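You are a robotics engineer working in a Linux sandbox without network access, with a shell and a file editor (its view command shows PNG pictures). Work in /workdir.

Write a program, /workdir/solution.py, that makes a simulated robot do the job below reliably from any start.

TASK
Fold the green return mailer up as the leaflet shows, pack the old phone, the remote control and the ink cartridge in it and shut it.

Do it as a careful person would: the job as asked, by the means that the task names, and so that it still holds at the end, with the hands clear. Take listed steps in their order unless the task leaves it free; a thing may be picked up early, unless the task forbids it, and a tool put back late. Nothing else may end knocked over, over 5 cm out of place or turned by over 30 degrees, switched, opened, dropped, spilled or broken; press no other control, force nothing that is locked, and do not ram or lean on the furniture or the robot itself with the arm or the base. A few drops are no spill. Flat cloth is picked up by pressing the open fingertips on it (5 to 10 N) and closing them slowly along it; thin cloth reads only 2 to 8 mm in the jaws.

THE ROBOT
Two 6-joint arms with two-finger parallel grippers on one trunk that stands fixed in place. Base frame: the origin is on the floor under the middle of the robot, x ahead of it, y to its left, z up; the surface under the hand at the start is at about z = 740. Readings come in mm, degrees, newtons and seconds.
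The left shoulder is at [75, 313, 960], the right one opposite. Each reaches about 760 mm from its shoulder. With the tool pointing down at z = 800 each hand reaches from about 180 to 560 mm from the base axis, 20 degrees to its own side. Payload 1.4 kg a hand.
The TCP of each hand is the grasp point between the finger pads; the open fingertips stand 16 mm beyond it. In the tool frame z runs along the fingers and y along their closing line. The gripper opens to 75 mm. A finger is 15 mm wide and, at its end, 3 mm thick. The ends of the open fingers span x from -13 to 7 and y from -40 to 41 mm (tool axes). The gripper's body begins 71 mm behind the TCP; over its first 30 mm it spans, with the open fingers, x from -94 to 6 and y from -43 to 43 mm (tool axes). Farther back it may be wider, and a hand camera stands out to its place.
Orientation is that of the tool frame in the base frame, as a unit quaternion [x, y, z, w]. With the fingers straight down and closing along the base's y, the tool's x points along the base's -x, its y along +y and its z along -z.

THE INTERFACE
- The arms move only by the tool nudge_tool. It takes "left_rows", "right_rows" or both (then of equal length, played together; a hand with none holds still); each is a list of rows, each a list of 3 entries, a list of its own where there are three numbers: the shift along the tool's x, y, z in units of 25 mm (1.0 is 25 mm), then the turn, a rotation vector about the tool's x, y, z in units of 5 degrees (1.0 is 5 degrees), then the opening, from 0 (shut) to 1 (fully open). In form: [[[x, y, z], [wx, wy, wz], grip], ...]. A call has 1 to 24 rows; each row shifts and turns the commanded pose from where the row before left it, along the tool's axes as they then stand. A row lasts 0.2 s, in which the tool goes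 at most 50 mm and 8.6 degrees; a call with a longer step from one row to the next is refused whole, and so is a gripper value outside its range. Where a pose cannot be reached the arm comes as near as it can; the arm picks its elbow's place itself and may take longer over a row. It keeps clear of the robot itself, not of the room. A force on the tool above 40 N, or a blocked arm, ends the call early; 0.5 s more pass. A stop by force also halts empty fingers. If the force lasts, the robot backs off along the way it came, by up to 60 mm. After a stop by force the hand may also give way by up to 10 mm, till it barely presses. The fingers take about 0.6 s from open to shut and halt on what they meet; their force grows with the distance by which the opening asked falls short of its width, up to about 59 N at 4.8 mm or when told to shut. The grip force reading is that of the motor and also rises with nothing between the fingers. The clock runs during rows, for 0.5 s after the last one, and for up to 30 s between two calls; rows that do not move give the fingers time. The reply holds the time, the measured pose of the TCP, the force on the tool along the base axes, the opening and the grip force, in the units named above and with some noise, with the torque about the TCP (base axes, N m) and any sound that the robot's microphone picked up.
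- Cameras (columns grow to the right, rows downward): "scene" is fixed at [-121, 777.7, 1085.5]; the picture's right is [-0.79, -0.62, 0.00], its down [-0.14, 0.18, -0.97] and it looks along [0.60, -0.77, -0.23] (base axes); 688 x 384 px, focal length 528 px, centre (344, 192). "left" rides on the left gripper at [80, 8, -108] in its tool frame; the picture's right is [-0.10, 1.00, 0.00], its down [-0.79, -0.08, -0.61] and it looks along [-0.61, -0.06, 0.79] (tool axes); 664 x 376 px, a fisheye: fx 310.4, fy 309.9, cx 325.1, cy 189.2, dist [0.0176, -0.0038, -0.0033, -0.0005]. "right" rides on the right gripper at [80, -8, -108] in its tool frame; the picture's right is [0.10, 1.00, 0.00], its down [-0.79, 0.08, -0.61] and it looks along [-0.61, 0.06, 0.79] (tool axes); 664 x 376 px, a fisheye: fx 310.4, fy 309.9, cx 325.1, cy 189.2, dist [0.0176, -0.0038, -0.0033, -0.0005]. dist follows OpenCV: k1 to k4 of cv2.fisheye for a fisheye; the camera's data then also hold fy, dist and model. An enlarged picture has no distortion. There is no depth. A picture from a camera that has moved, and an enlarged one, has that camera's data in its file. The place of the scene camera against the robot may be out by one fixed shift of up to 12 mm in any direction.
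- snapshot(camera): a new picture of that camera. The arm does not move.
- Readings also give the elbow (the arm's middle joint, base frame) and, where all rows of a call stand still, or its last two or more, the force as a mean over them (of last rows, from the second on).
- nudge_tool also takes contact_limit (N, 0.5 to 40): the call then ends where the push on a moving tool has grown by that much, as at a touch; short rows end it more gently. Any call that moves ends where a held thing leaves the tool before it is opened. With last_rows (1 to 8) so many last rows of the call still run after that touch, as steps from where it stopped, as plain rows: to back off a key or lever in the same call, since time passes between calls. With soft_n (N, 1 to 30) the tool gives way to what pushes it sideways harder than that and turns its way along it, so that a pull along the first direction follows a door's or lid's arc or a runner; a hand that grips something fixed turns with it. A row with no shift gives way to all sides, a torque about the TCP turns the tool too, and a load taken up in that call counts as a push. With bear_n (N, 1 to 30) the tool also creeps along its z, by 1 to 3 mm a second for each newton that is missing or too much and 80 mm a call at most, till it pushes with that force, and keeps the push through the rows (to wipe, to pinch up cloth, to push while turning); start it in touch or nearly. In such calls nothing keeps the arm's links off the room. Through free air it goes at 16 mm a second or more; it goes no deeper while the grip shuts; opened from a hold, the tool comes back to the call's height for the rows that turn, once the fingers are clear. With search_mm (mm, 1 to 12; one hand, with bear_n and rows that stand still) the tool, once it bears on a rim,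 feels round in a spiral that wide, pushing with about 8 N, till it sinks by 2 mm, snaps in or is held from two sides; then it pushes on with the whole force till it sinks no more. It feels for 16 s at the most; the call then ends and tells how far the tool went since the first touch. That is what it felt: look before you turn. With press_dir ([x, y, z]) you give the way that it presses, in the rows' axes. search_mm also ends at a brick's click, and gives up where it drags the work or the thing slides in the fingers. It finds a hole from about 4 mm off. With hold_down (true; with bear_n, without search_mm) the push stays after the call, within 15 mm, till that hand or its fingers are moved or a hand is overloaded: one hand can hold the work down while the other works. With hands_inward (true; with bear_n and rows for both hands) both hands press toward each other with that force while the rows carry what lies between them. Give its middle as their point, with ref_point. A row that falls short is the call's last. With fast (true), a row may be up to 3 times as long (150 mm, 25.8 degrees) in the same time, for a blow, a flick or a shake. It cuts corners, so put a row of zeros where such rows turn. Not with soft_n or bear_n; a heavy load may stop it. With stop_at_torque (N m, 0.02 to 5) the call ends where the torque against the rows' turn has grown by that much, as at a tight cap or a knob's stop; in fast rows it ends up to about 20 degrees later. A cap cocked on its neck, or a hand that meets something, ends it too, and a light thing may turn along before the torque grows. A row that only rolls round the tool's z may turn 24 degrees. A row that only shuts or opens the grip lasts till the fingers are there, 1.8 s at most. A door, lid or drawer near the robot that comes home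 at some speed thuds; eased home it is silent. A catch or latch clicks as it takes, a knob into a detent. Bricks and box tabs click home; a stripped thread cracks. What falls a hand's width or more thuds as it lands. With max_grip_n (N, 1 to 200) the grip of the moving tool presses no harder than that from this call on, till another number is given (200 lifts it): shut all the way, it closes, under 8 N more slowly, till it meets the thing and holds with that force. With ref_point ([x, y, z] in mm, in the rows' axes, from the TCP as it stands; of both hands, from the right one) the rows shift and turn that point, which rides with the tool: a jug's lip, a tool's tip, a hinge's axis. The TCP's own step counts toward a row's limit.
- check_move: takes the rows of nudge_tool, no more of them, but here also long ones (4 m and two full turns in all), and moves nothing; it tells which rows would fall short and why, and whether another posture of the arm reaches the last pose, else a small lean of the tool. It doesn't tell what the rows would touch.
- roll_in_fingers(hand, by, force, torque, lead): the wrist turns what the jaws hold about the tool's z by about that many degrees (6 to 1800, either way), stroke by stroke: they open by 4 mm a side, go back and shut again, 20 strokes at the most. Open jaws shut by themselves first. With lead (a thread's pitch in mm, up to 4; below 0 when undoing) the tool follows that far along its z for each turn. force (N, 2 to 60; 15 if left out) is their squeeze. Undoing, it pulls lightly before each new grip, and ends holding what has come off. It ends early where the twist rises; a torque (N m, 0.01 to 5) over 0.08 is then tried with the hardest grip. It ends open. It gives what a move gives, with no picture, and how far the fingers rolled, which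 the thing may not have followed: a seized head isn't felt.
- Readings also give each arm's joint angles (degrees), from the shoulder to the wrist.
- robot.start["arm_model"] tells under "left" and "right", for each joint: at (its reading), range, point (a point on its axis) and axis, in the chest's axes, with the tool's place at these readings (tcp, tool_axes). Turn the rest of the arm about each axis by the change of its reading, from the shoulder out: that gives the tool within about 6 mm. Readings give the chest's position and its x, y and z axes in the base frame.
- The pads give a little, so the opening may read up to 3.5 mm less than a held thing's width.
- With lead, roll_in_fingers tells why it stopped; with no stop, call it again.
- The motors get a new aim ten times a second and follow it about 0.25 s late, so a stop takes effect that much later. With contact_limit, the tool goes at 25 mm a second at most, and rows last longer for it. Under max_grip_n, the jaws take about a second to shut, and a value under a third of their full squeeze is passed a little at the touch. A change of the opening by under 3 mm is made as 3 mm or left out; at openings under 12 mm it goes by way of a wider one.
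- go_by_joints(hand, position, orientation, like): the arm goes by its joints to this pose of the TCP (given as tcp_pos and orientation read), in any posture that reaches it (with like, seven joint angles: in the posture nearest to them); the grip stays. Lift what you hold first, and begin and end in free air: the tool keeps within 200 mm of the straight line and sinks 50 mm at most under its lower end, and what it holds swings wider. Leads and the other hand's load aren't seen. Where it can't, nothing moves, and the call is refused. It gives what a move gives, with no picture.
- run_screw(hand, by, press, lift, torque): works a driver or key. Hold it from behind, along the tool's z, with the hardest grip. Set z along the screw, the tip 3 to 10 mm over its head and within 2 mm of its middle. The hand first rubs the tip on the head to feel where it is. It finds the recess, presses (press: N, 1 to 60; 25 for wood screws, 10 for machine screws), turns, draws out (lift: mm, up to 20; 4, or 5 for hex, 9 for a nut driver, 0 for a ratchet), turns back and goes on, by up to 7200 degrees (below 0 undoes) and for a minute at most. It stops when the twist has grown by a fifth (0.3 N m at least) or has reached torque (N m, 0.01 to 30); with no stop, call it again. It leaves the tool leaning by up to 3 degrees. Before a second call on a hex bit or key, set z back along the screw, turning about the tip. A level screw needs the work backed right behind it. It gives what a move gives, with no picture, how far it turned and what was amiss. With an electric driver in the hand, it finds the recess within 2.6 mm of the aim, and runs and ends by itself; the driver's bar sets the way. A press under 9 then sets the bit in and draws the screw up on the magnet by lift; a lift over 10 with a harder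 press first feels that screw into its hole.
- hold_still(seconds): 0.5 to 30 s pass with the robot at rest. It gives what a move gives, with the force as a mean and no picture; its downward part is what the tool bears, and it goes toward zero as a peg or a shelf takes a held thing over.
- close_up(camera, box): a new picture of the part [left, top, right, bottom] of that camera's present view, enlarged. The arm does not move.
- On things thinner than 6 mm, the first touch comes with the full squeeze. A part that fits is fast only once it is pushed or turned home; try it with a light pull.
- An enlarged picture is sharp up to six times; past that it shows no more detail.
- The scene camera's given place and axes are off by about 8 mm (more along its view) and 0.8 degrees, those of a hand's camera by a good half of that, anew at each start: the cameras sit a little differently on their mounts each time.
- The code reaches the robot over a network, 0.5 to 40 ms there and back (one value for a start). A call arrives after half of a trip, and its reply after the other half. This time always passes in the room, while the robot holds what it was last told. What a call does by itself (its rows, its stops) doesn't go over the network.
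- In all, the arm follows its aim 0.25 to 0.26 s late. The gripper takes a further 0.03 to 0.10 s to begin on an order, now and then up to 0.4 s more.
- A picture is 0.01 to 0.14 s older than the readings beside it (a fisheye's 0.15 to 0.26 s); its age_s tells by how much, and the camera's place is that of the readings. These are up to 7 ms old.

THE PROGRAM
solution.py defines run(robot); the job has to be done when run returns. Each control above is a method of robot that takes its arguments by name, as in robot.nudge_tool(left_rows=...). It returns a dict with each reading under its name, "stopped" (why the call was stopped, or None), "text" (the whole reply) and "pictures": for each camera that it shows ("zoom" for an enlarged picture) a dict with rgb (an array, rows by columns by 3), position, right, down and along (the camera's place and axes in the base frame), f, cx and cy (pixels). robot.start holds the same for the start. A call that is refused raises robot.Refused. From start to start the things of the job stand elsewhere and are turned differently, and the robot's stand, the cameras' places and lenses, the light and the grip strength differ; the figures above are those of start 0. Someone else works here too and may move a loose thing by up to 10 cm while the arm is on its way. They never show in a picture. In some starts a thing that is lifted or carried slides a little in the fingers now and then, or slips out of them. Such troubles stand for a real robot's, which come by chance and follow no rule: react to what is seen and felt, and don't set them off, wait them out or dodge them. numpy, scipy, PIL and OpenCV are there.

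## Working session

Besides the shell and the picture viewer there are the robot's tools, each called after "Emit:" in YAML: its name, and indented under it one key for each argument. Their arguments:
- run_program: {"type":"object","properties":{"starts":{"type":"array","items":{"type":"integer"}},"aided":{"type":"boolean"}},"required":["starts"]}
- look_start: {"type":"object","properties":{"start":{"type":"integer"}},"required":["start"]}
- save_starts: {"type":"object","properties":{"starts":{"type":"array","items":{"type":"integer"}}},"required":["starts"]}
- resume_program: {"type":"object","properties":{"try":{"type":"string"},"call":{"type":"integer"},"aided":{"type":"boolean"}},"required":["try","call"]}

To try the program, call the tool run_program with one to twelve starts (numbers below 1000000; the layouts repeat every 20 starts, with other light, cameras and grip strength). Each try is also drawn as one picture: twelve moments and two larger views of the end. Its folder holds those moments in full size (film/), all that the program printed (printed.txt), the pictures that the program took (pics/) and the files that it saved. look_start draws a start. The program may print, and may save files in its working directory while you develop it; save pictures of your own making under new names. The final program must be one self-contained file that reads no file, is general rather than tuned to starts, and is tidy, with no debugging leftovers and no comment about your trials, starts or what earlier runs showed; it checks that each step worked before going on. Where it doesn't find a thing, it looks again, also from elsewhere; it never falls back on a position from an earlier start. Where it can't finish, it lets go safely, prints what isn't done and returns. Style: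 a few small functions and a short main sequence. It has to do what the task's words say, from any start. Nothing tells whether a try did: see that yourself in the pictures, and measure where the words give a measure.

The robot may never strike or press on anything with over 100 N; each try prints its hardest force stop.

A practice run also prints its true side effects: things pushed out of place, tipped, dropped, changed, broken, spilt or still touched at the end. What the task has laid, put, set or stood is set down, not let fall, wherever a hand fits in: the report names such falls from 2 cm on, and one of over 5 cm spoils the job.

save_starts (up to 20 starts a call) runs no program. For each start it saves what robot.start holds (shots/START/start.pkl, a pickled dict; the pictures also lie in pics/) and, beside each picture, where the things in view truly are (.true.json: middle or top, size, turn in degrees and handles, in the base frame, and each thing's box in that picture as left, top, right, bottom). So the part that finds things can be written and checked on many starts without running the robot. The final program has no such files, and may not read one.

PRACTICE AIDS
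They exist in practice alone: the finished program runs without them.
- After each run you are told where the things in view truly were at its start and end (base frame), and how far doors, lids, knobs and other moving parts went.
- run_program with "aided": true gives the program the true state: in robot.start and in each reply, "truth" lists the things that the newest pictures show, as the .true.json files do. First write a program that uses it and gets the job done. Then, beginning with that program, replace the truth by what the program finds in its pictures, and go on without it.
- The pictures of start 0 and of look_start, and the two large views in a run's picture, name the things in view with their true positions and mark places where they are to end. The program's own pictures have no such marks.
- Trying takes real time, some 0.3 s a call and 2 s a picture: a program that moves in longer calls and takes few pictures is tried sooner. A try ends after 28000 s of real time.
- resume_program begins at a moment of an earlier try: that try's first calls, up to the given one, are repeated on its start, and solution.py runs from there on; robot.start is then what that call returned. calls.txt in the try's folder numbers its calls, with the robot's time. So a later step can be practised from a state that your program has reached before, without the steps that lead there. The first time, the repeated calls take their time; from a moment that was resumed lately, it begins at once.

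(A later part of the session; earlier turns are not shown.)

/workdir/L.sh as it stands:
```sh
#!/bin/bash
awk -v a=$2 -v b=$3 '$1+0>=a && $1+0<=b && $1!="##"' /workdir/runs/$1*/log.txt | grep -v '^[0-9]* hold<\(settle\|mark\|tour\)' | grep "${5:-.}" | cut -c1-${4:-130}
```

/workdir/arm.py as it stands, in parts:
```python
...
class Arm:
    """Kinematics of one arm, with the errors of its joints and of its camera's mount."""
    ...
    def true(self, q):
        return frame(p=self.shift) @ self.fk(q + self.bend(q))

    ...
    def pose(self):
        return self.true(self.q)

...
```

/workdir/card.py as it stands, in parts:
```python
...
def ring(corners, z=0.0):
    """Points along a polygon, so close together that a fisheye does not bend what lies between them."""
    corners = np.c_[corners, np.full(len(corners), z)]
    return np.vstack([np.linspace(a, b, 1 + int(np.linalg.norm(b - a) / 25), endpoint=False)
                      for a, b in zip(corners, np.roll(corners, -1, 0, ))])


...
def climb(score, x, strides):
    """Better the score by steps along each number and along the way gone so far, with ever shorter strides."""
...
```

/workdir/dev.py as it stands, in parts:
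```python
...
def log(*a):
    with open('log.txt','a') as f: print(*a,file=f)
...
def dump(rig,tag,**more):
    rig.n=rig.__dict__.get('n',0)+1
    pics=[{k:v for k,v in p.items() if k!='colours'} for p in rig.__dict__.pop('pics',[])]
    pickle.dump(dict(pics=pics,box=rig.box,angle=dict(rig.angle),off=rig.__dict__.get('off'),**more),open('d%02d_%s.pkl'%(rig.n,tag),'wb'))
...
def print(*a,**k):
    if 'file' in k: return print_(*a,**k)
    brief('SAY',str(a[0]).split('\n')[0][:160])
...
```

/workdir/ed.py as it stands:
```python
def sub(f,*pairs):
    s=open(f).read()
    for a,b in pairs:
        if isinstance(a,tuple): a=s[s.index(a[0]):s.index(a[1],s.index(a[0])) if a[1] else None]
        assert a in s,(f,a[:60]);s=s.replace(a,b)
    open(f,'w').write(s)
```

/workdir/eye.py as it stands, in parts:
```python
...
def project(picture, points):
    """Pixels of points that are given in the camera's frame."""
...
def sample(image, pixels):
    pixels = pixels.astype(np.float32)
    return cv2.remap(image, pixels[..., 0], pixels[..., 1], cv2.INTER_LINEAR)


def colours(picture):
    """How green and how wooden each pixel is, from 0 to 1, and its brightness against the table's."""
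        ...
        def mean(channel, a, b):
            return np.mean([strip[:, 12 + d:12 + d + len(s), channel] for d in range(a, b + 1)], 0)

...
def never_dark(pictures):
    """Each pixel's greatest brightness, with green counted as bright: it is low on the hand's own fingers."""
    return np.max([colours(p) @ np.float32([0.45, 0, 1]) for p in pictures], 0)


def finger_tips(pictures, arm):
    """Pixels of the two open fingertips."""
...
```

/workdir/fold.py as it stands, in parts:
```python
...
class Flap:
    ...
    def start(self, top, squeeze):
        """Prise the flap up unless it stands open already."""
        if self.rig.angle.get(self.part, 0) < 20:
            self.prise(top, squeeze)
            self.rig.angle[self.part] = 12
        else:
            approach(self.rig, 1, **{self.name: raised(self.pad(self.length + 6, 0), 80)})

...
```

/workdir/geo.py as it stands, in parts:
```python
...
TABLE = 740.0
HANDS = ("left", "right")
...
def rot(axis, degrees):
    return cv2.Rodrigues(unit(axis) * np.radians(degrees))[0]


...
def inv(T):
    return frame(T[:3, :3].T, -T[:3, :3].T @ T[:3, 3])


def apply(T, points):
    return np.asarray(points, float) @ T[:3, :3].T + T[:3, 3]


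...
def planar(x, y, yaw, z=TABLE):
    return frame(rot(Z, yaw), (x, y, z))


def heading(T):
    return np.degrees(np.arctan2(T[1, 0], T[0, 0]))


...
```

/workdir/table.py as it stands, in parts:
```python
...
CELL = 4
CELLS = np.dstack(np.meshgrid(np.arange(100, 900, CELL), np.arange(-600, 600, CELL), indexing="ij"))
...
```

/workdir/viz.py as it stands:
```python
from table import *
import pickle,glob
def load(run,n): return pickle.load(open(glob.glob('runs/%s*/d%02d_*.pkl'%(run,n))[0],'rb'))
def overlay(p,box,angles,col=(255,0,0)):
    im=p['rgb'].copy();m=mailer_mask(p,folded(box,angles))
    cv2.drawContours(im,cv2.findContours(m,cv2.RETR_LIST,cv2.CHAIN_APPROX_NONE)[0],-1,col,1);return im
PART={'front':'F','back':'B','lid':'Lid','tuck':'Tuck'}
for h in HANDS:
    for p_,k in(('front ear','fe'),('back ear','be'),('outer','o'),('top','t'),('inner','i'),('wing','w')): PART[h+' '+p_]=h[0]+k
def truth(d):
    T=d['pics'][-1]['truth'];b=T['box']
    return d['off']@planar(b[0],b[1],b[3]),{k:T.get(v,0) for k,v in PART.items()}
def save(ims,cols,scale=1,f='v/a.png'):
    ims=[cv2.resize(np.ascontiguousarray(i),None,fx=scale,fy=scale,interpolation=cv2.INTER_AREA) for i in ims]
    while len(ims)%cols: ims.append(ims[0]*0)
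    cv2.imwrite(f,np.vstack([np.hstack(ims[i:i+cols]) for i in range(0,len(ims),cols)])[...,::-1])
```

```bash
cd /workdir && for r in 42 72; do grep -n "phon=\|cart=" runs/076_start$r/log.txt | awk -F: '{print $2}' | awk '$1+0>820 && $1+0<1100' | cut -c1-150 | head -14; done; ls runs/076_start42 runs/076_start59 runs/076_start72 runs/076_start76| grep things | tr '\n' ' '
```

```text
853 set_down<tow R[212 -343 22] o[-1 3 -2] w0.0 phon=[587 -449 748 35 0]
854 settle<set_down L[-53 251 219] o[-1 0 -1] w75.0 R[212 -343 22] o[-1 3 -2] w0.0 phon=[586 -452 748 35 0]
930 tow<fetch L[-48 243 16] o[5 -3 1] w0.0 cart=[331 213 748 209 0]
944 squeeze<pick L[-46 242 2] o[-3 0 -1] w47.3 cart=[330 210 748 208 0]
945 pick<fetch L[-40 241 21] o[3 -1 -2] w47.3 cart=[336 209 766 208 1]
949 lay_in<fetch L[-26 239 21] o[-6 3 -4] w47.3 cart=[351 215 766 94 14]
952 lay_in<fetch L[9 -11 96] o[1 -3 -4] w47.3 cart=[393 -34 839 92 15]
953 settle<lay_in L[6 -7 96] o[-2 1 -4] w47.3 R[-63 -249 219] o[-1 0 -1] w75.0 cart=[390 -30 839 92 14]
955 settle<lay_in L[8 -8 100] o[0 0 0] w47.3 cart=[391 -31 842 92 15]
957 lay_in<fetch L[14 -5 35] o[-2 3 -3] w47.3 cart=[397 -29 778 92 14]
959 settle<lay_in L[15 -6 35] o[-1 2 -3] w47.3 cart=[398 -29 776 92 15]
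960 settle<lay_in L[16 -6 36] o[0 2 -2] w47.3 cart=[398 -29 778 91 15]
962 lay_in<fetch L[15 -6 28] o[-1 2 1] w47.3 cart=[399 -29 771 92 15]
963 lay_in<fetch L[16 -8 30] o[0 0 3] w56.3 R[-63 -249 220] o[0 0 0] w75.0 box=[382 -27 741 2 0] cart=[401 -30 751 93 0]
900 tow<fetch R[-55 -244 17] o[-5 0 1] w0.0 phon=[310 -287 748 123 0]
916 squeeze<pick R[-58 -243 2] o[-3 -1 -1] w43.5 phon=[308 -288 748 124 0]
917 pick<fetch R[-53 -242 22] o[2 0 -1] w43.5 phon=[313 -287 768 124 1]
919 lay_in<fetch R[-28 -235 22] o[-7 0 -3] w43.5 phon=[335 -282 768 92 15]
923 lay_in<fetch R[7 -6 97] o[-1 2 -3] w43.5 phon=[370 -56 841 91 16]
923 settle<lay_in L[-45 251 219] o[-1 0 -1] w75.0 R[4 -9 97] o[-4 -1 -3] w43.5 phon=[368 -58 841 90 16]
925 settle<lay_in R[9 -10 100] o[1 -2 0] w43.5 phon=[371 -58 844 90 17]
927 lay_in<fetch R[11 -11 19] o[-4 -3 -3] w43.5 phon=[374 -60 764 90 16]
928 settle<lay_in L[-45 251 219] o[0 0 -1] w75.0 R[13 -10 19] o[-3 -2 -3] w43.5 phon=[375 -58 764 90 16]
930 settle<lay_in R[16 -8 23] o[0 0 0] w43.5 phon=[379 -57 767 90 16]
932 lay_in<fetch R[13 -11 13] o[-3 -3 2] w43.5 phon=[376 -60 758 91 16]
933 lay_in<fetch L[-45 251 219] o[0 0 -1] w75.0 R[15 -11 13] o[-1 -3 2] w52.4 box=[363 -44 741 0 0] phon=[377 -60 751 91 0]
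980 tow<fetch L[-47 247 17] o[-6 1 1] w0.1 cart=[313 200 748 150 0]
1056 tow<fetch L[-51 248 17] o[-9 2 2] w0.0 cont=[318 202 748 -9 0] cart=[218 193 748 162 0]
d18_things.pkl d19_things.pkl d20_things.pkl d22_things.pkl d23_things.pkl d24_things.pkl d25_things.pkl d27_things.pkl d28_things.pkl d29_things.pkl d30_things.pkl d32_things.pkl d33_things.pkl d19_things.pkl d20_things.pkl d21_things.pkl d22_things.pkl d24_things.pkl d25_things.pkl d26_things.pkl d28_things.pkl d29_things.pkl d30_things.pkl d32_things.pkl d33_things.pkl d34_things.pkl d36_things.pkl d37_things.pkl d38_things.pkl d39_things.pkl d41_things.pkl d42_things.pkl d43_things.pkl d44_things.pkl d46_things.pkl d47_things.pkl d20_things.pkl d21_things.pkl d22_things.pkl d24_things.pkl d25_things.pkl d26_things.pkl d28_things.pkl d29_things.pkl d30_things.pkl d31_things.pkl d33_things.pkl d34_things.pkl d21_things.pkl d22_things.pkl d24_things.pkl d26_things.pkl d28_things.pkl d30_things.pkl d32_things.pkl d34_things.pkl d36_things.pkl d38_things.pkl d40_things.pkl 
```

```bash
cd /workdir && cat > t2.py <<'E'
from viz import *
ims=[]
for r,n,i in (('076_start72',26,0),('076_start72',28,0),('076_start59',19,1),('076_start42',22,1),('076_start76',22,0),('076_start59',26,0)):
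    d=load(r,n);p=d['pics'][i];ims.append(p['rgb'])
save(ims,2,0.9)
E
python t2.py
```

```text
(no output)
```

View /workdir/v/a.png

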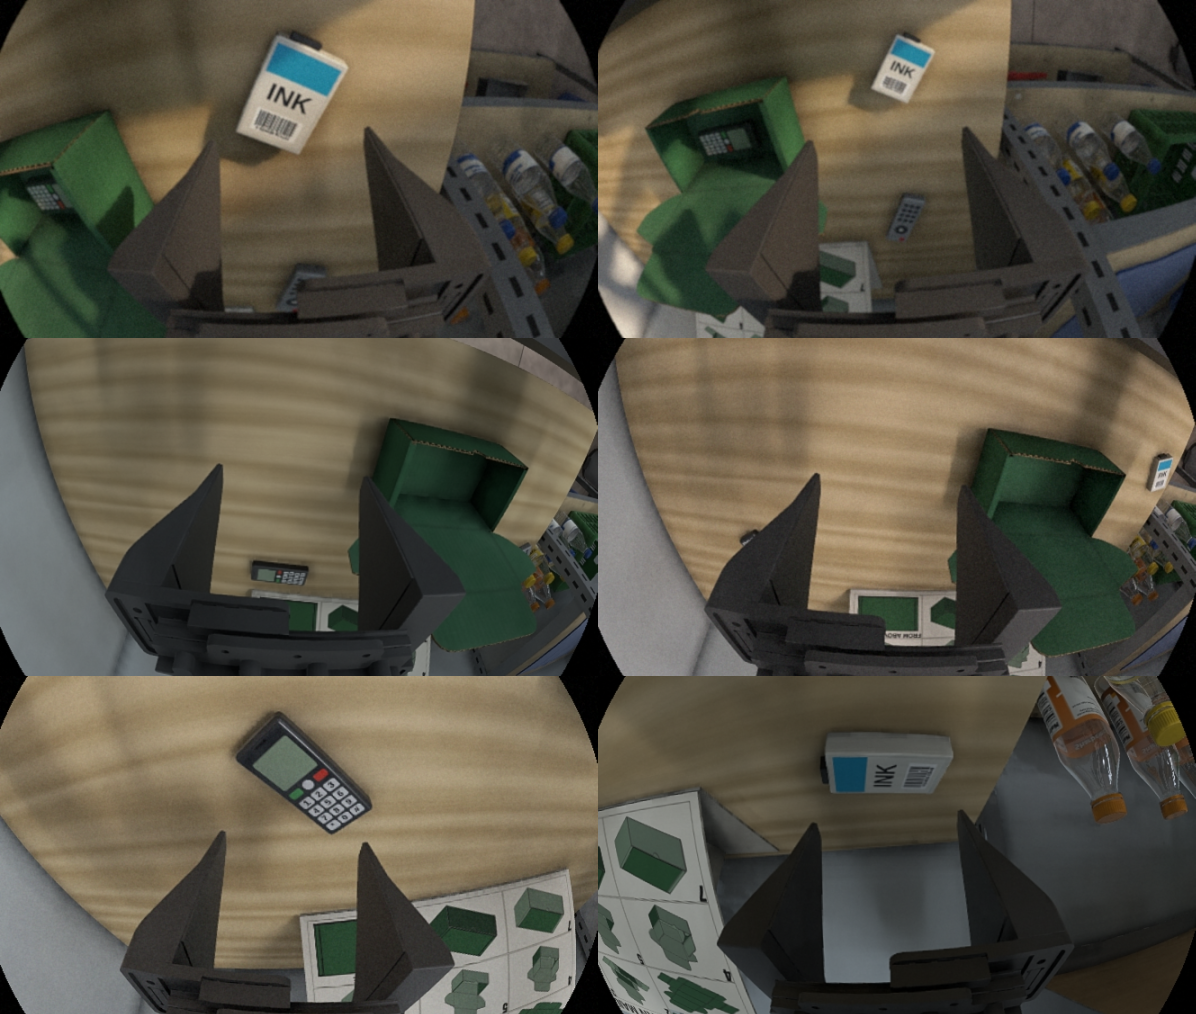

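```bash
cd /workdir && cat > t2.py <<'E'
from viz import *
ims=[]
for r,n,i in (('076_start72',26,0),('076_start72',28,0),('076_start59',19,1),('076_start76',22,0),('076_start59',26,0),('076_start76',4,0)):
    d=load(r,n);p=d['pics'][i]
    rgb=p['rgb'].astype(np.float32)+2;g=rgb[325:365,260:400].mean((0,1));print(r,g.round(),np.log(g[::2]/g[1]).round(2),[np.log(rgb[y-5:y+5,x-5:x+5].mean((0,1))[::2]/rgb[y-5:y+5,x-5:x+5,1].mean()).round(2) for x,y in((330,190),(200,60),(450,100))])
    try: c=colours(p);ims.append((255*np.dstack([c[...,1]]*3)).astype(np.uint8))
    except Failed: ims.append(p['rgb'])
save(ims,3,0.6)
E
python t2.py
```

```text
076_start72 [52. 49. 43.] [ 0.07 -0.12] [array([ 0.18, -0.32], dtype=float32), array([ 0.08, -0.27], dtype=float32), array([ 0.16, -0.29], dtype=float32)]
076_start72 [55. 53. 49.] [ 0.03 -0.08] [array([ 0.11, -0.25], dtype=float32), array([ 0.09, -0.29], dtype=float32), array([ 0.1 , -0.21], dtype=float32)]
076_start59 [37. 40. 41.] [-0.06  0.03] [array([ 0.09, -0.25], dtype=float32), array([ 0.08, -0.23], dtype=float32), array([-0.45, -0.43], dtype=float32)]
076_start76 [84. 85. 81.] [-0.   -0.04] [array([ 0.1 , -0.22], dtype=float32), array([ 0.11, -0.23], dtype=float32), array([ 0.1 , -0.22], dtype=float32)]
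076_start59 [37. 38. 36.] [-0.02 -0.04] [array([-0. , -0.1], dtype=float32), array([ 0.09, -0.28], dtype=float32), array([ 0.05, -0.18], dtype=float32)]
076_start76 [65. 64. 65.] [0.02 0.01] [array([-0.46, -0.25], dtype=float32), array([ 0.14, -0.16], dtype=float32), array([-0.48, -0.25], dtype=float32)]
```

View /workdir/v/a.png

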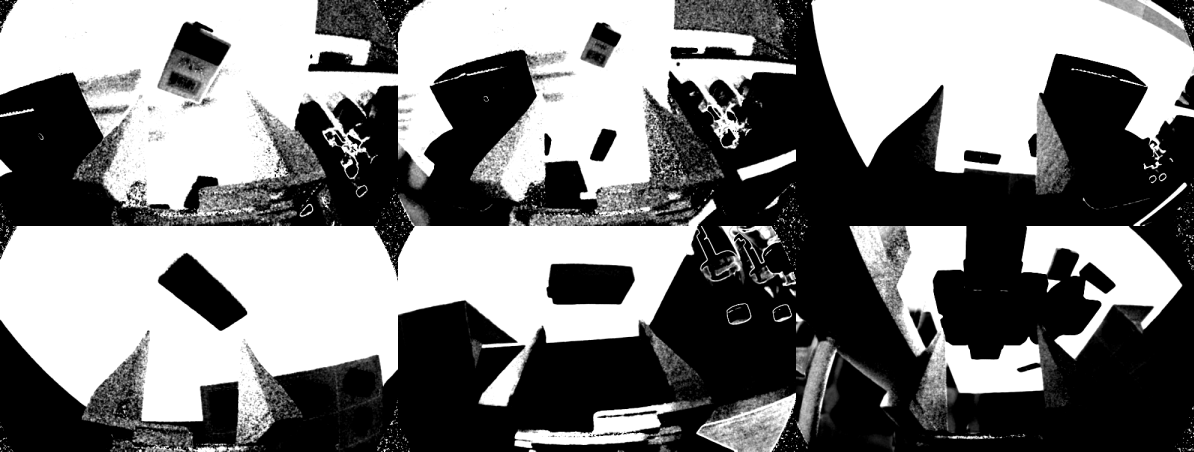

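```bash
cd /workdir && ls shots | tr '\n' ' '; ls runs/*/d*_things.pkl | cut -d/ -f2 | uniq -c | tr '\n' ' '; du -sh runs; df -h . | tail -1; python - <<'E'
import json,glob
f=sorted(glob.glob('shots/5/pics/*.true.json'));print(f)
for t in json.load(open(f[-1])) if isinstance(json.load(open(f[-1])),list) else json.load(open(f[-1])).get('things',[]):
    if 'mailer ' not in t['name']: print(t)
E
```

```text
0 1 10 11 12 13 14 15 16 17 18 19 2 3 4 5 6 7 8 9      10 074_start25      15 075_start51      14 075_start53      13 076_start42      23 076_start59       9 076_start64      12 076_start72      11 076_start76 3.3G	runs
/dev/vda        252G  4.8G   77G   6% /
['shots/5/pics/000_left.true.json', 'shots/5/pics/000_right.true.json', 'shots/5/pics/000_scene.true.json']
{'name': 'green return mailer', 'centre': [303.0, 58.0, 741.0], 'size': [196.0, 113.0, 3.0], 'yaw': -92.0, 'tilt': 0, 'foot_top_z': [740.0, 743.0], 'box': [362, 225, 452, 280]}
{'name': 'old phone', 'centre': [527.0, -242.0, 748.0], 'size': [44.0, 102.0, 16.0], 'yaw': -64.0, 'tilt': 0, 'foot_top_z': [740.0, 756.0]}
{'name': 'remote control', 'centre': [517.0, 308.0, 748.0], 'size': [38.0, 110.0, 16.0], 'yaw': -3.0, 'tilt': 0, 'foot_top_z': [740.0, 756.0], 'box': [214, 270, 263, 315]}
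{'name': 'ink cartridge', 'centre': [599.0, 212.0, 748.0], 'size': [48.0, 77.0, 16.0], 'yaw': -90.0, 'tilt': 0, 'foot_top_z': [740.0, 756.0], 'box': [210, 245, 249, 270]}
```

```bash
cd /workdir && cat > t3.py <<'E'
from viz import *
rows={'phon':[],'cont':[],'cart':[]}
for run in sorted(set(f.split('/')[1] for f in glob.glob('runs/*/d*_things.pkl'))):
    best={}
    for f in sorted(glob.glob('runs/%s/d*_things.pkl'%run)):
        d=pickle.load(open(f,'rb'))
        for p in d['pics']:
            for k in rows:
                t=p['truth'].get(k)
                if not t or abs(t[2]-748)>1: continue
                T=d['off']@planar(t[0],t[1],t[3],756);c=apply(p['into'],T[:3,3]);px=project(p,c)
                if c[2]>0 and 60<px[0]<600 and 40<px[1]<170 and np.linalg.norm(c)<best.get(k,(1e9,))[0]:
                    g=np.dstack(list(np.meshgrid(np.arange(-40,40,.7),np.arange(-70,70,.7))[::-1])+[np.zeros((200,115))])
                    best[k]=(np.linalg.norm(c),sample(p['rgb'],project(p,apply(p['into']@T,g))))
    for k in rows: rows[k].append(best[k][1] if k in best else np.zeros((200,115,3),np.uint8))
save(sum(rows.values(),[]),len(rows['phon']))
E
python t3.py
```

```text
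(no output)
```

View /workdir/v/a.png

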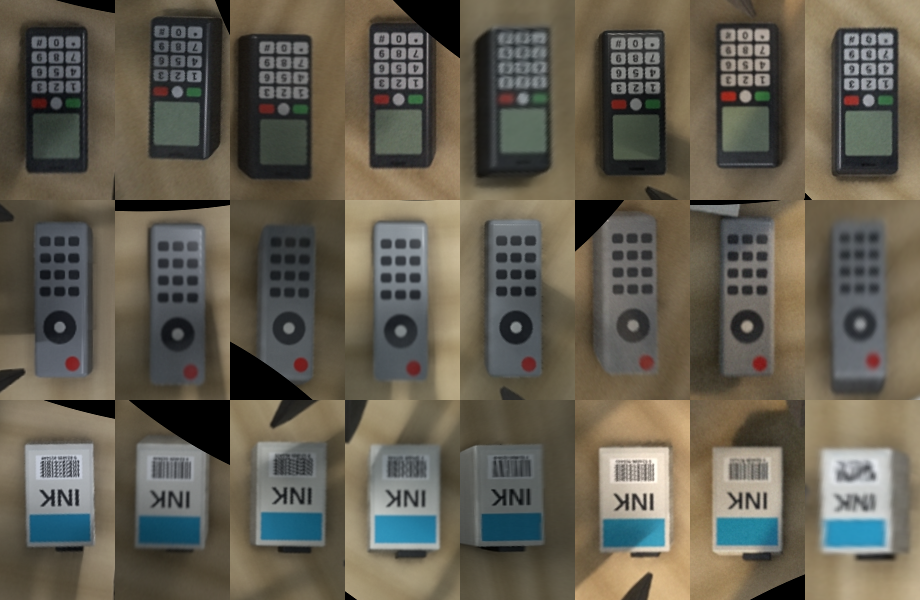

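```bash
cd /workdir
cat > spot.py <<'E'
from tray import *
# ------------------------------------------------------- finding the things

THICK = 16.0
WOOD, BLACK = (130, 110, 80), (35, 35, 35)
LOOKS = {  # each top as rectangles: from and to along it, from and to across it, colour
    "old phone": [(-51, 51, -22, 22, BLACK), (-48, -6, -18, 18, (110, 110, 105)), (9, 42, -17, 17, (100, 115, 90)),
                  (-2, 5, -17, -6, (140, 35, 30)), (-2, 5, -4, 4, (140, 140, 140)), (-2, 5, 6, 17, (35, 110, 50))],
    "remote control": [(-55, 55, -19, 19, (90, 92, 97)), (-44, -3, -14, 14, (60, 62, 65)), (9, 31, -11, 11, BLACK),
                       (16, 24, -4, 4, (120, 120, 120)), (41, 50, 4, 13, (150, 35, 30))],
    "ink cartridge": [(-36, 36, -24, 24, (170, 170, 165)), (-27, -10, -15, 15, (120, 120, 118)), (36, 41, -10, 10, BLACK),
                      (-3, 9, -16, 16, (100, 100, 98)), (13, 34, -22, 22, (20, 115, 150))]}


def tones(rgb):
    """Brightness and two tints, as logarithms, so that the light only shifts them."""
    return np.log(np.float32(rgb) + 6) @ np.float32([[0.33, 1, 0], [0.33, -1, -1.5], [0.33, 0, 1.5]])


def portrait(thing, places):
    """The tones at places on a thing's top and on the wood round it, and which of these places count."""
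    canvas = np.full((160, 160, 3), WOOD)
    for u0, u1, v0, v1, colour in LOOKS[thing]:
        canvas[80 + u0:80 + u1, 80 + v0:80 + v1] = colour
    counts = np.all(np.abs(places) <= np.add(LOOKS[thing][0][1:4:2], 8), axis=-1)
    return sample(cv2.GaussianBlur(tones(canvas), (0, 0), 2.5), places[..., ::-1] + 79.5), np.float32(counts)


def grid(length, width, step):
    return np.moveaxis(np.mgrid[-length:length + 1:step, -width:width + 1:step], 0, 2).astype(float)


def view(picture, pose, places):
    """The tones that a picture shows at places in a pose's plane, and whether it shows them."""
    if "tones" not in picture:
        picture["tones"] = tones(cv2.GaussianBlur(picture["rgb"], (0, 0), 1))
    points = apply(picture["into"] @ pose, places @ np.eye(2, 3))
    pixels = project(picture, points)
    return sample(picture["tones"], pixels), sample(picture["clear"], pixels) * (points[..., 2] > 0)


def likeness(picture, thing, start):
    """How much the picture looks like the thing at the best pose near the given x, y and heading, and that pose."""
    places = grid(*np.add(LOOKS[thing][0][1:4:2], 7), 2)
    model = portrait(thing, places)[0]
    model -= model.mean((0, 1))

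    def score(x):
        patch, seen = view(picture, planar(*x, TABLE + THICK), places)
        patch = cv2.GaussianBlur(patch - patch.mean((0, 1)), (0, 0), 1)
        return 2 * np.sum(patch * model) / np.sum(patch ** 2 + model ** 2) * min(1, seen.mean() + 0.1)

    x = climb(score, start, (3, 1))
    return score(x), x


def sightings(picture, thing):
    """The places in a picture that look most like the thing, each with its likeness."""
    top, seen = view(picture, planar(0, 0, 0, TABLE + THICK), CELLS)
    fit = (cv2.blur(seen, (13, 13)) > 0.9)[15:-15, 15:-15]
    best = []
    for angle in range(0, 360, 15):
        model, counts = portrait(thing, grid(15 * CELL, 15 * CELL, CELL) @ rot(Z, angle)[:2, :2])
        match = np.nan_to_num(cv2.matchTemplate(top, model, cv2.TM_CCOEFF_NORMED, mask=counts), posinf=0) * fit
        i, j = np.unravel_index(match.argmax(), match.shape)
        best.append((match[i, j], *CELLS[i + 15, j + 15], angle))
    return [likeness(picture, thing, start[1:]) for start in sorted(best)[-4:]]
E
cat > t4.py <<'E'
from spot import *
import pickle,glob,time,sys
K={'old phone':'phon','remote control':'cont','ink cartridge':'cart'}
R=[];t0=time.time()
fs=sorted(glob.glob('runs/*/d*_things.pkl'))
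for f in fs[int(sys.argv[1])::int(sys.argv[2])]:
    d=pickle.load(open(f,'rb'))
    for n,p in enumerate(d['pics']):
        for th,k in K.items():
            t=d['pics'][-1]['truth'].get(k)
            if not t: continue
            T=d['off']@planar(t[0],t[1],t[3],756)
            L=LOOKS[th][0];seen=view(p,T,grid(L[1],L[3],4))[1].mean()
            S=sightings(p,th)
            R.append(dict(f=f,n=n,k=k,t=(*T[:2,3],heading(T),t[2]),seen=seen,S=S,dist=np.linalg.norm(apply(p['into'],T[:3,3])),box=d['box'],edge=d['edge'],N=len(d['pics'])))
print(len(R),time.time()-t0)
pickle.dump(R,open('v/R%s.pkl'%sys.argv[1],'wb'))
E
OMP_NUM_THREADS=1 timeout 550 python t4.py 0 6 & OMP_NUM_THREADS=1 timeout 550 python t4.py 1 6; wait
```

```text
186 244.9409534931183
246 328.34769082069397
```

```bash
cd /workdir && cat > t5.py <<'E'
import pickle,glob,numpy as np
R=sum((pickle.load(open(f,'rb')) for f in glob.glob('v/R?.pkl')),[])
for k in('phon','cont','cart'):
    tp=[];fp=[];err=[];miss=[]
    for r in R:
        if r['k']!=k: continue
        t=r['t'];good=[(s,x) for s,x in r['S'] if np.hypot(*(x[:2]-t[:2]))<(25 if t[3]<752 else 70) and (abs((x[2]-t[2]+180)%360-180)<25)]
        bad=[(s,x) for s,x in r['S'] if np.hypot(*(x[:2]-t[:2]))>70]
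        if r['seen']>0.9 and t[3]<749 and r['dist']<480:
            s=max([s for s,x in good],default=0);tp.append(s)
            if s<0.7: miss.append((r['f'][5:-11],r['n'],round(s,2),int(r['dist'])))
            if good: x=max(good,key=lambda g:g[0])[1];err.append([*(x[:2]-t[:2]),(x[2]-t[2]+180)%360-180])
        if bad: s,x=max(bad,key=lambda g:g[0]);fp.append((round(s,2),x.round().tolist(),r['f'][5:-11],r['n']))
    print(k,len(tp),np.percentile(tp,[0,5,10,25,50,75,100]).round(2),'err',np.mean(err,0).round(1),np.std(err,0).round(1))
    print('  miss',miss[:8]);print('  fp',[f[0] for f in sorted(fp)[-12:]],sorted(fp)[-3:])
E
python t5.py | sed 's/np.float32//g; s/np.float64//g'
```

```text
phon 19 [0.   0.   0.   0.5  0.58 0.86 0.9 ] err [ 0.2 -0.7 -0.1] [3.5 1.7 0.9]
  miss [('074_start25/d19', 0, 0, 195), ('075_start53/d15', 5, 0, 424), ('076_start59/d46', 3, (0.49), 478), ('076_start59/d46', 5, (0.51), 447), ('074_start25/d18', 1, (0.63), 443), ('074_start25/d18', 3, (0.56), 404), ('076_start59/d29', 7, (0.51), 448), ('076_start59/d37', 7, (0.5), 448)]
  fp [(0.39), (0.39), (0.39), (0.39), (0.39), (0.39), (0.39), (0.4), (0.4), (0.42), (0.42), (0.46)] [((0.42), [605.0, 182.0, 12.0], '075_start53/d23', 4), ((0.42), [606.0, 181.0, 12.0], '075_start53/d15', 4), ((0.46), [647.0, 130.0, 113.0], '076_start64/d24', 4)]
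cont 35 [0.   0.56 0.59 0.64 0.68 0.68 0.8 ] err [3.7 1.2 0.9] [2.8 2.5 1.9]
  miss [('075_start51/d22', 2, (0.7), 381), ('075_start51/d22', 4, 0, 369), ('075_start51/d31', 0, (0.55), 193), ('075_start53/d15', 4, (0.59), 457), ('075_start53/d23', 4, (0.59), 458), ('076_start42/d23', 2, (0.69), 456), ('076_start42/d23', 4, (0.7), 469), ('076_start42/d23', 6, (0.68), 418)]
  fp [(0.56), (0.58), (0.58), (0.59), (0.59), (0.6), (0.6), (0.6), (0.6), (0.61), (0.61), (0.61)] [((0.61), [341.0, 404.0, 89.0], '076_start76/d34', 0), ((0.61), [341.0, 405.0, 89.0], '076_start76/d32', 0), ((0.61), [347.0, 429.0, 88.0], '076_start64/d24', 0)]
cart 33 [0.   0.45 0.76 0.82 0.83 0.85 0.92] err [1.7 1.1 0.6] [2.9 2.9 1.4]
  miss [('076_start59/d30', 0, 0, 174), ('076_start59/d38', 0, 0, 174)]
  fp [(0.48), (0.49), (0.49), (0.49), (0.5), (0.5), (0.5), (0.55), (0.57), (0.57), (0.7), (0.77)] [((0.57), [595.0, 476.0, 296.0], '075_start53/d31', 2), ((0.7), [822.0, 287.0, 262.0], '076_start59/d30', 0), ((0.77), [796.0, 290.0, 255.0], '076_start59/d38', 0)]
```

```bash
cd /workdir && ./L.sh 076_start59 1000 1026 140 | head -20; ./L.sh 076_start59 1100 1125 140 | head; cat > t6.py <<'E'
from viz import *
for n in (26,30,38,39,43):
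    p=load('076_start59',n)['pics'][0]
    print(n,p['position'],np.round(inv(p['into'])[:3,3]),np.round(p['along'],2),np.round(inv(p['into'])[:3,2],2),p['q'].round(),p.get('age_s'),p['truth']['cart'])
E
python t6.py
```

```text
1002 search_table<pack L[-81 229 238] o[0 0 -2] w74.6 R[-73 -232 238] o[0 -1 -2] w75.0 
1003 search_table<pack L[-81 229 239] o[0 1 -1] w74.6 R[-74 -232 238] o[-1 -1 -2] w75.0 
1005 search_table<pack L[-38 249 239] o[-7 0 -1] w74.6 R[-30 -251 238] o[-7 0 -2] w75.0 
1006 search_table<pack L[-31 249 242] o[0 0 2] w74.6 R[-23 -250 241] o[0 1 1] w75.0 
1008 search_table<pack L[-41 207 247] o[0 -2 -3] w74.6 R[-32 -207 248] o[1 3 -2] w75.0 
1008 search_table<pack L[-42 210 247] o[-2 0 -3] w74.6 R[-33 -210 248] o[0 0 -2] w75.0 
1009 park<search_table L[-42 210 247] o[-2 0 -3] w74.6 R[-33 -210 248] o[0 0 -2] w75.0 
1012 park<search_table L[-51 250 217] o[0 1 -3] w74.6 R[-41 -253 217] o[1 -2 -3] w75.0 
1021 approach<hover L[356 306 78] o[6 -3 -2] w74.6 
1022 hover<tow L[348 307 75] o[-1 -2 -5] w74.6 R[-42 -251 218] o[0 0 -2] w75.0 
1024 let_go<back_off L[349 308 75] o[0 0 0] w74.6 R[-42 -251 218] o[0 0 -2] w75.0 
1025 let_go<back_off L[349 308 75] o[0 0 1] w74.6 R[-42 -251 218] o[0 0 -2] w75.0 
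1026 let_go<back_off L[304 307 128] o[-2 0 -2] w74.6 
1104 search_table<pack L[-80 229 238] o[0 1 -2] w74.6 R[-72 -231 238] o[0 0 -2] w75.0 
1104 search_table<pack L[-81 229 239] o[-1 0 -1] w74.6 R[-73 -231 239] o[-1 1 -1] w75.0 
1106 search_table<pack L[-37 250 239] o[-6 1 -1] w74.6 R[-30 -250 239] o[-8 0 -1] w75.0 
1107 search_table<pack L[-29 250 242] o[1 1 2] w74.6 R[-23 -250 241] o[-1 1 1] w75.0 
1109 search_table<pack L[-39 208 248] o[1 -2 -2] w74.6 R[-32 -208 248] o[1 2 -2] w75.0 
1110 search_table<pack L[-41 210 248] o[-1 1 -2] w74.6 R[-34 -211 248] o[-1 0 -2] w75.0 
1111 park<search_table L[-41 210 248] o[-1 1 -2] w74.6 R[-33 -211 248] o[-1 0 -2] w75.0 
1113 park<search_table L[-52 250 216] o[-2 0 -4] w74.6 R[-41 -252 219] o[1 -1 -1] w75.0 
1124 approach<hover L[351 309 72] o[1 -2 -8] w74.6 
1124 hover<tow L[345 309 69] o[-4 -2 -11] w74.6 R[-42 -251 219] o[0 0 -1] w75.0 
26 [582.5 304.1 856.9] [574. 312. 855.] [ 0.98 -0.09 -0.19] [ 0.97 -0.06 -0.23] [ 1. 74. 28. 36. 91. -2.] 0.185 (720.0, 293.0, 748.0, 257.0, 0)
30 [586.9 304.3 862.7] [578. 312. 861.] [ 0.98 -0.09 -0.18] [ 0.97 -0.07 -0.22] [ 1. 78. 20. 40. 91. -3.] 0.192 (720.0, 293.0, 748.0, 257.0, 0)
38 [583.3 307.7 857.2] [574. 315. 855.] [ 0.98 -0.09 -0.19] [ 0.97 -0.06 -0.23] [ 1. 75. 26. 37. 91. -3.] 0.19 (720.0, 293.0, 748.0, 257.0, 0)
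39 [627.7 304.4 826. ] [619. 313. 821.] [ 0.99 -0.09  0.08] [ 1.   -0.07  0.04] [ 1. 74. 38. 12. 91. -3.] 0.204 (720.0, 293.0, 748.0, 257.0, 0)
43 [580.1 309.  844.4] [571. 317. 841.] [ 0.99 -0.08 -0.11] [ 0.99 -0.05 -0.15] [ 1. 66. 48. 20. 91. -2.] 0.208 (720.0, 293.0, 748.0, 257.0, 0)
```

```bash
cd /workdir && cat > t6.py <<'E'
from viz import *
ims=[]
for r,n,i,k in (('076_start59',30,0,'cart'),('076_start59',43,0,'cart'),('074_start25',19,0,'phon'),('075_start51',22,4,'cont')):
    d=load(r,n);p=d['pics'][i];t=d['pics'][-1]['truth'][k];im=p['rgb'].copy()
    px=project(p,apply(p['into']@d['off']@planar(t[0],t[1],t[3]),ring([(40,22),(40,-22),(-40,-22),(-40,22)],16)))
    cv2.polylines(im,[px.round().astype(np.int32)],True,(255,0,0));ims.append(im)
save(ims,2,0.8)
E
python t6.py; grep -n "snapshot" runs/076_start59/calls.txt | awk '$2+0>1020 && $2+0<1025'; awk '$2+0>1011 && $2+0<1025' runs/076_start59/calls.txt | cut -c1-100
```

```text
1100:1100 1022.0 s snapshot
1092 1011.5 s nudge_tool
1093 1012.2 s go_by_joints
1094 1013.0 s go_by_joints
1095 1013.0 s snapshot
1096 1013.0 s snapshot
1097 1017.9 s check_move
1098 1021.2 s nudge_tool
1099 1021.9 s nudge_tool
1100 1022.0 s snapshot
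1101 1023.0 s check_move
1102 1023.9 s nudge_tool
```

View /workdir/v/a.png

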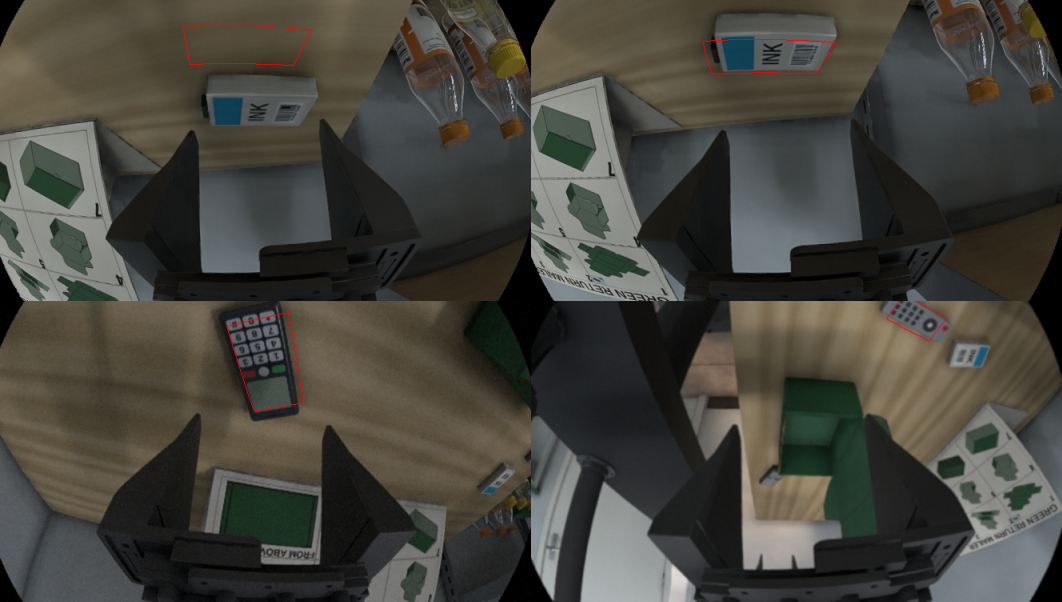

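```bash
cd /workdir && python - <<'E'
from ed import sub
sub('spot.py',
(('def portrait(thing, places):','    for u0, u1'),'''def portrait(thing, places, sides=(0, 0)):
    """The tones at places on and round a thing whose sides show by that much, and which places count."""
    canvas, (*_, length, _, width, body) = np.full((160, 160, 3), WOOD, np.float32), LOOKS[thing][0]
    for shift in np.linspace(0, sides, 12).round().astype(int):
        cv2.rectangle(canvas, 80 + shift[::-1] - (width, length), 79 + shift[::-1] + (width, length), np.multiply(body, 0.7), -1)
'''),
('''    model = portrait(thing, places)[0]
''','''    eye = inv(picture["into"] @ planar(*start))[:3, 3]
    model = portrait(thing, places, THICK * eye[:2] / eye[2])[0]
'''))
E
sed -n 18,28p spot.py; cat > t7.py <<'E'
from spot import *
import pickle,glob
R=sum((pickle.load(open(f,'rb')) for f in glob.glob('v/R?.pkl')),[])
K={'old phone':'phon','remote control':'cont','ink cartridge':'cart'}
ims=[];M=np.linalg.inv(np.float32([[0.33, 1, 0], [0.33, -1, -1.5], [0.33, 0, 1.5]]))
for th,k in K.items():
    A=[];sc=[]
    for r in R:
        t=r['t'];good=[(s,x) for s,x in r['S'] if np.hypot(*(x[:2]-t[:2]))<25 and abs((x[2]-t[2]+180)%360-180)<25]
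        if r['k']==k and good and r['seen']>.95 and t[3]<749:
            p=pickle.load(open(r['f'],'rb'))['pics'][r['n']];s,x=likeness(p,th,max(good,key=lambda g:g[0])[1]);sc.append(s)
            if r['dist']<400:
                G=grid(70,40,1);P=view(p,planar(*x,756),G)[0];ring_=np.abs(G[...,1])>34
                A.append(P-np.median(P[ring_],0)+tones(np.array([WOOD])))
    m=np.exp(np.median(A,0)@M)-6;print(th,len(A),np.percentile(sc,[0,10,50,100]).round(2))
    for u0,u1,v0,v1,c in LOOKS[th]: print('  ',c,(np.exp(np.log(m[70+u0:70+u1,40+v0:40+v1]+6).mean((0,1)))-6).round(),np.median(m[70+u0:70+u1,40+v0:40+v1],(0,1)).round())
    ims+=[m.clip(0,255).astype(np.uint8),(np.exp(portrait(th,G)[0]@M)-6).clip(0,255).astype(np.uint8)]
from viz import save
save([cv2.resize(i,None,fx=2,fy=2) for i in ims],6)
E
python t7.py
```

```text
def portrait(thing, places, sides=(0, 0)):
    """The tones at places on and round a thing whose sides show by that much, and which places count."""
    canvas, (*_, length, _, width, body) = np.full((160, 160, 3), WOOD, np.float32), LOOKS[thing][0]
    for shift in np.linspace(0, sides, 12).round().astype(int):
        cv2.rectangle(canvas, 80 + shift[::-1] - (width, length), 79 + shift[::-1] + (width, length), np.multiply(body, 0.7), -1)
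    for u0, u1, v0, v1, colour in LOOKS[thing]:
        canvas[80 + u0:80 + u1, 80 + v0:80 + v1] = colour
    counts = np.all(np.abs(places) <= np.add(LOOKS[thing][0][1:4:2], 8), axis=-1)
    return sample(cv2.GaussianBlur(tones(canvas), (0, 0), 2.5), places[..., ::-1] + 79.5), np.float32(counts)
old phone 8 [0.76 0.82 0.87 0.91]
   (35, 35, 35) [74. 74. 66.] [84. 83. 73.]
   (110, 110, 105) [97. 95. 91.] [101.  99.  95.]
   (100, 115, 90) [82. 89. 74.] [88. 97. 78.]
   (140, 35, 30) [90. 39. 34.] [94. 40. 35.]
   (140, 140, 140) [104. 102.  99.] [113. 110. 106.]
   (35, 110, 50) [47. 74. 49.] [49. 80. 51.]
remote control 8 [0.48 0.7  0.76 0.85]
   (90, 92, 97) [84. 81. 79.] [91. 88. 85.]
   (60, 62, 65) [76. 75. 75.] [79. 79. 78.]
   (35, 35, 35) [59. 60. 59.] [53. 53. 54.]
   (120, 120, 120) [96. 94. 90.] [101.  98.  94.]
   (150, 35, 30) [107.  49.  46.] [109.  47.  45.]
ink cartridge 19 [0.57 0.72 0.83 0.93]
   (170, 170, 165) [119. 144. 139.] [147. 144. 144.]
   (120, 120, 118) [143. 137. 129.] [138. 133. 126.]
   (35, 35, 35) [112. 104.  90.] [119. 110.  91.]
   (100, 100, 98) [132. 127. 117.] [131. 125. 114.]
   (20, 115, 150) [ 55. 127. 143.] [ 45. 124. 144.]
```

View /workdir/v/a.png

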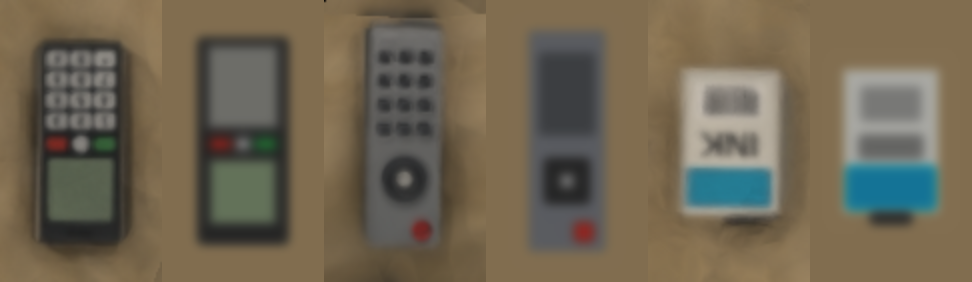

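```bash
cd /workdir && python - <<'E'
from ed import sub
sub('spot.py',
(('    "old phone": [','\n\ndef tones'),'''    "old phone": [(-51, 51, -22, 22, BLACK), (-48, -6, -18, 18, (105, 105, 100)), (9, 42, -17, 17, (95, 105, 85)),
                  (-2, 5, -17, -6, (130, 35, 30)), (-2, 5, -4, 4, (140, 140, 140)), (-2, 5, 6, 17, (40, 100, 50))],
    "remote control": [(-55, 55, -19, 19, (100, 98, 97)), *[(u, u + 7, -14, 14, (55, 55, 55)) for u in (-42, -30, -18, -6)],
                       (12, 34, -11, 11, (45, 45, 45)), (19, 27, -4, 4, (120, 120, 120)), (44, 53, 4, 13, (140, 35, 30))],
    "ink cartridge": [(-36, 36, -24, 24, (180, 172, 162)), (-27, -12, -14, 14, (125, 120, 115)), (36, 41, -2, 18, BLACK),
                      (-3, 9, -16, 16, (115, 110, 105)), (14, 33, -21, 21, (30, 120, 145))]}
'''),
('range(0, 360, 15)','range(0, 360, 20)'),
('fit = (cv2.blur(seen, (13, 13)) > 0.9)[15:-15, 15:-15]','fit = ((cv2.blur(seen, (13, 13)) > 0.9) & (CELLS[..., 1] < edge))[15:-15, 15:-15]'),
('def sightings(picture, thing)','def sightings(picture, thing, edge)'))
sub('t4.py',('sightings(p,th)','sightings(p,th,d["edge"])'))
E
rm v/R?.pkl; (OMP_NUM_THREADS=1 python t4.py 2 4 > v/t4a.txt 2>&1 &) ; grep "^##" runs/076_start76/log.txt | sed -n 1,8p | cut -c1-150;  grep -c . runs/076_start47/log.txt; ./L.sh 076_start47 118 128 150; ./L.sh 076_start47 190 232 150 | head -40
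```

```text
## survey n8 [384 -141 18] off [10.  16.4  2. ] max 22.6 rms 3.20 tips 0.8
## plan [344. -56.] edge 264
## 112 lay_out [348 -70 4] e-1.0,0.3,0.5 q0.97 
## 132 lay_out [344 -59 2] e-0.7,0.9,0.5 q0.97 
## survey n15 [339 -66 0] off [1.3 8.7 1.5] max 135.8 rms 16.07 tips 135.8
## 275 crease_flaps [339 -67 1] e-0.0,-0.0,0.5 q0.97 F=82/82
## SAY folding the left back ear: the flap did not come up
## 308 crease_flaps [338 -65 1] e-1.0,0.5,0.5 q0.97 lbe=1/0
164
119 mark<survey L[-19 249 219] o[0 0 1] w74.9 R[-21 -249 220] o[0 0 1] w74.9 
121 approach<prise L[-104 46 69] o[-5 6 -2] w74.9 
121 shy 6.0
123 prise<start L[-98 41 8] o[0 2 1] w74.9 
123 shy 3.0
124 settle<prise L[-97 38 8] o[1 -1 1] w74.9 R[-21 -249 220] o[0 0 1] w74.9 
124 shy 6.0
125 settle<prise L[-96 38 7] o[0 0 0] w74.9 
126 let_go<back_off L[-96 38 7] o[0 0 0] w74.9 R[-21 -249 220] o[0 0 1] w74.9 
127 let_go<back_off L[-96 38 7] o[0 0 0] w74.9 R[-21 -249 219] o[0 0 1] w74.9 
128 let_go<back_off L[-93 37 78] o[3 -1 1] w74.9 
211 lift<overfold L[42 38 136] o[19 -1 7] w74.9 
213 lift<front_wall R[31 -44 61] o[1 1 -3] w0.0 
214 park<track L[39 41 139] o[15 2 5] w74.9 R[40 -40 141] o[9 5 3] w0.0 
217 park<track L[-6 249 228] o[10 -2 8] w74.9 R[-19 -250 219] o[1 0 -1] w74.9 
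220 mark<track L[-18 248 219] o[0 -1 -1] w74.9 R[-21 -252 218] o[0 0 -2] w74.9 
222 approach<prise L[-103 47 69] o[-5 7 -2] w74.9 
222 shy 6.0
224 prise<start L[-97 42 7] o[1 3 0] w74.9 
224 shy 3.0
225 settle<prise L[-97 40 6] o[1 1 -1] w74.9 R[-21 -252 218] o[0 0 -2] w74.9 
225 shy 3.0
226 settle<prise L[-97 40 6] o[0 0 0] w74.9 
227 let_go<back_off L[-97 40 6] o[0 0 0] w74.9 R[-21 -252 218] o[0 0 -2] w74.9 
228 let_go<back_off L[-97 40 6] o[0 0 0] w74.9 R[-21 -252 218] o[0 0 -2] w74.9 
230 let_go<back_off L[-95 38 78] o[2 -1 1] w74.9 
231 park<let_go L[-94 32 137] o[4 -6 3] w74.9 
```

```bash
cd /workdir && cat > t6.py <<'E'
from viz import *
ims=[]
for n in (1,4):
  d=load('076_start76',n)
  for h in HANDS:
    P=[p for p in d['pics'] if p['hand']==h];a=Arm.__new__(Arm);a.__dict__.update(d['arms'][h])
    L=never_dark(P);im=np.dstack([(L*128).clip(0,255).astype(np.uint8)]*3);t=finger_tips(P,a)
    for x,y in t: cv2.circle(im,(int(x),int(y)),3,(255,0,0),-1)
    ims.append(im);print(n,h,t.round(),[p['edges'] for p in P],a.errors.round(1))
d=load('076_start76',4);ims+=[d['pics'][i]['rgb'] for i in (9,12)]
save(ims,3,0.6)
E
python t6.py; ls runs/076_start76/pics | tail -3; grep snapshot runs/076_start76/calls.txt | awk '$2>940 && $2<990' | tr '\n' ' '
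```

```text
1 left [[242. 167.]
 [404. 154.]] [352, 289, 231, 315] [-2.4 -0.2 -0.2  3.6  0.6 -1.1  3.7  3.9  1.3  0.5  0.5  0.3  5.3  2.7
 -0.5  0.5 -0.3  0.1]
1 right [[236. 143.]
 [397. 164.]] [353, 342, 294, 266] [ 0.9 -0.9  0.6 -3.4 -1.3  4.2 -3.7 -3.9 -1.6  0.2  0.7 -0.1  2.7 -0.5
 -1.8 -0.4 -0.1 -3.3]
4 left [[242. 167.]
 [403. 155.]] [312, 327, 236, 207, 263, 119, 251, 237] [-1.9  0.3 -0.3  3.7  0.4 -1.   4.4  1.9 -1.4  0.1  0.3  1.9  5.9  2.1
 -1.3  0.2 -0.3  0.1]
4 right [[227. 144.]
 [409. 128.]] [351, 305, 258, 250, 200, 201, 250] [ 1.4 -0.3 -0.2 -2.7 -1.1  2.3 -4.4 -1.9  0.   0.1  0.1  0.7 12.9 -3.4
  1.  -0.2 -0.1 -0.3]
980_right.png
992_left.json
992_left.png
1030 940.7 s snapshot 1031 940.7 s snapshot 1035 942.8 s snapshot 1036 942.8 s snapshot 1042 948.0 s snapshot 1043 948.0 s snapshot 1047 955.1 s snapshot 1070 979.4 s snapshot 1081 987.3 s snapshot 1082 987.4 s snapshot 
```

View /workdir/v/a.png

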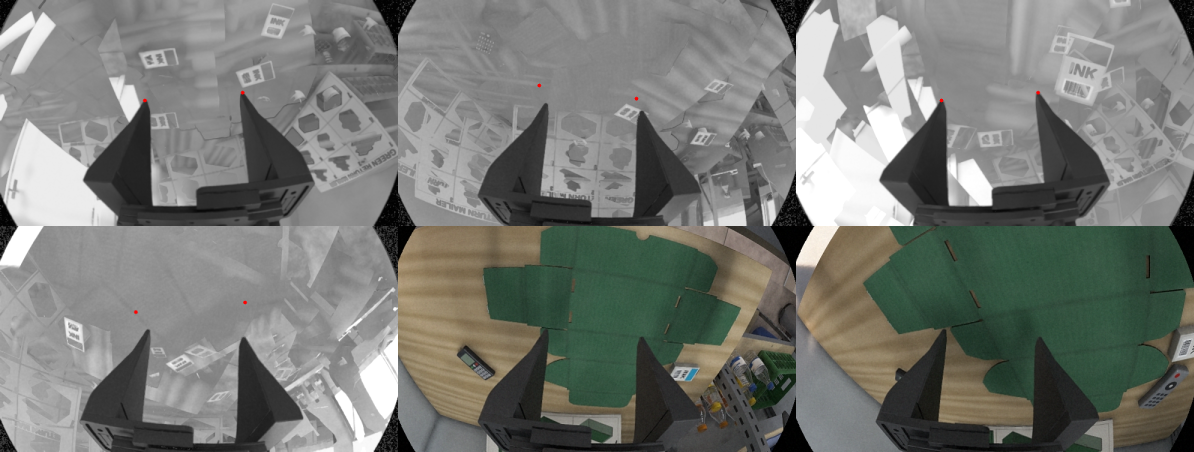

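```bash
cd /workdir && ls runs/076_start76/pics | grep png | sort -n | tr '\n' ' ' | cut -c1-2000 | tail -c 500; cat v/t4a.txt
```

```text
_right.png 1241_left.png 1242_right.png 1247_left.png 1248_right.png 1252_left.png 1253_right.png 1259_left.png 1260_right.png 1265_right.png 1276_left.png 1277_right.png 1282_left.png 1283_right.png 1287_left.png 1288_right.png 1294_left.png 1295_right.png 1299_right.png 1310_left.png 1311_right.png 1316_left.png 1317_right.png 1321_left.png 1322_right.png 1328_left.png 1329_right.png 1334_right.png 1345_left.png 1346_right.png 1351_left.png 1352_right.png 1356_left.png 1357_right.png 1363_lef
```

```bash
cd /workdir && cat > t6.py <<'E'
from viz import *
from PIL import Image
rgb=np.array(Image.open('runs/076_start76/pics/1070_right.png').convert('RGB'))
r=cv2.GaussianBlur(rgb.astype(np.float32),(0,0),.7)+2;g=r[325:365,260:400].mean((0,1));print(g,np.log(g[::2]/g[1]))
t=np.log(r[...,::2]/r[...,1:2]);print(np.median(t[20:150,150:500].reshape(-1,2),0),np.percentile(r.mean(2),60),np.median(r[20:150,150:500].mean(2)))
save([rgb],1,0.7)
E
python t6.py
```

```text
Traceback (most recent call last):
  File "/workdir/t6.py", line 3, in <module>
    rgb=np.array(Image.open('runs/076_start76/pics/1070_right.png').convert('RGB'))
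                 ~~~~~~~~~~^^^^^^^^^^^^^^^^^^^^^^^^^^^^^^^^^^^^^^^^
FileNotFoundError: [Errno 2] No such file or directory: 'runs/076_start76/pics/1070_right.png'
```

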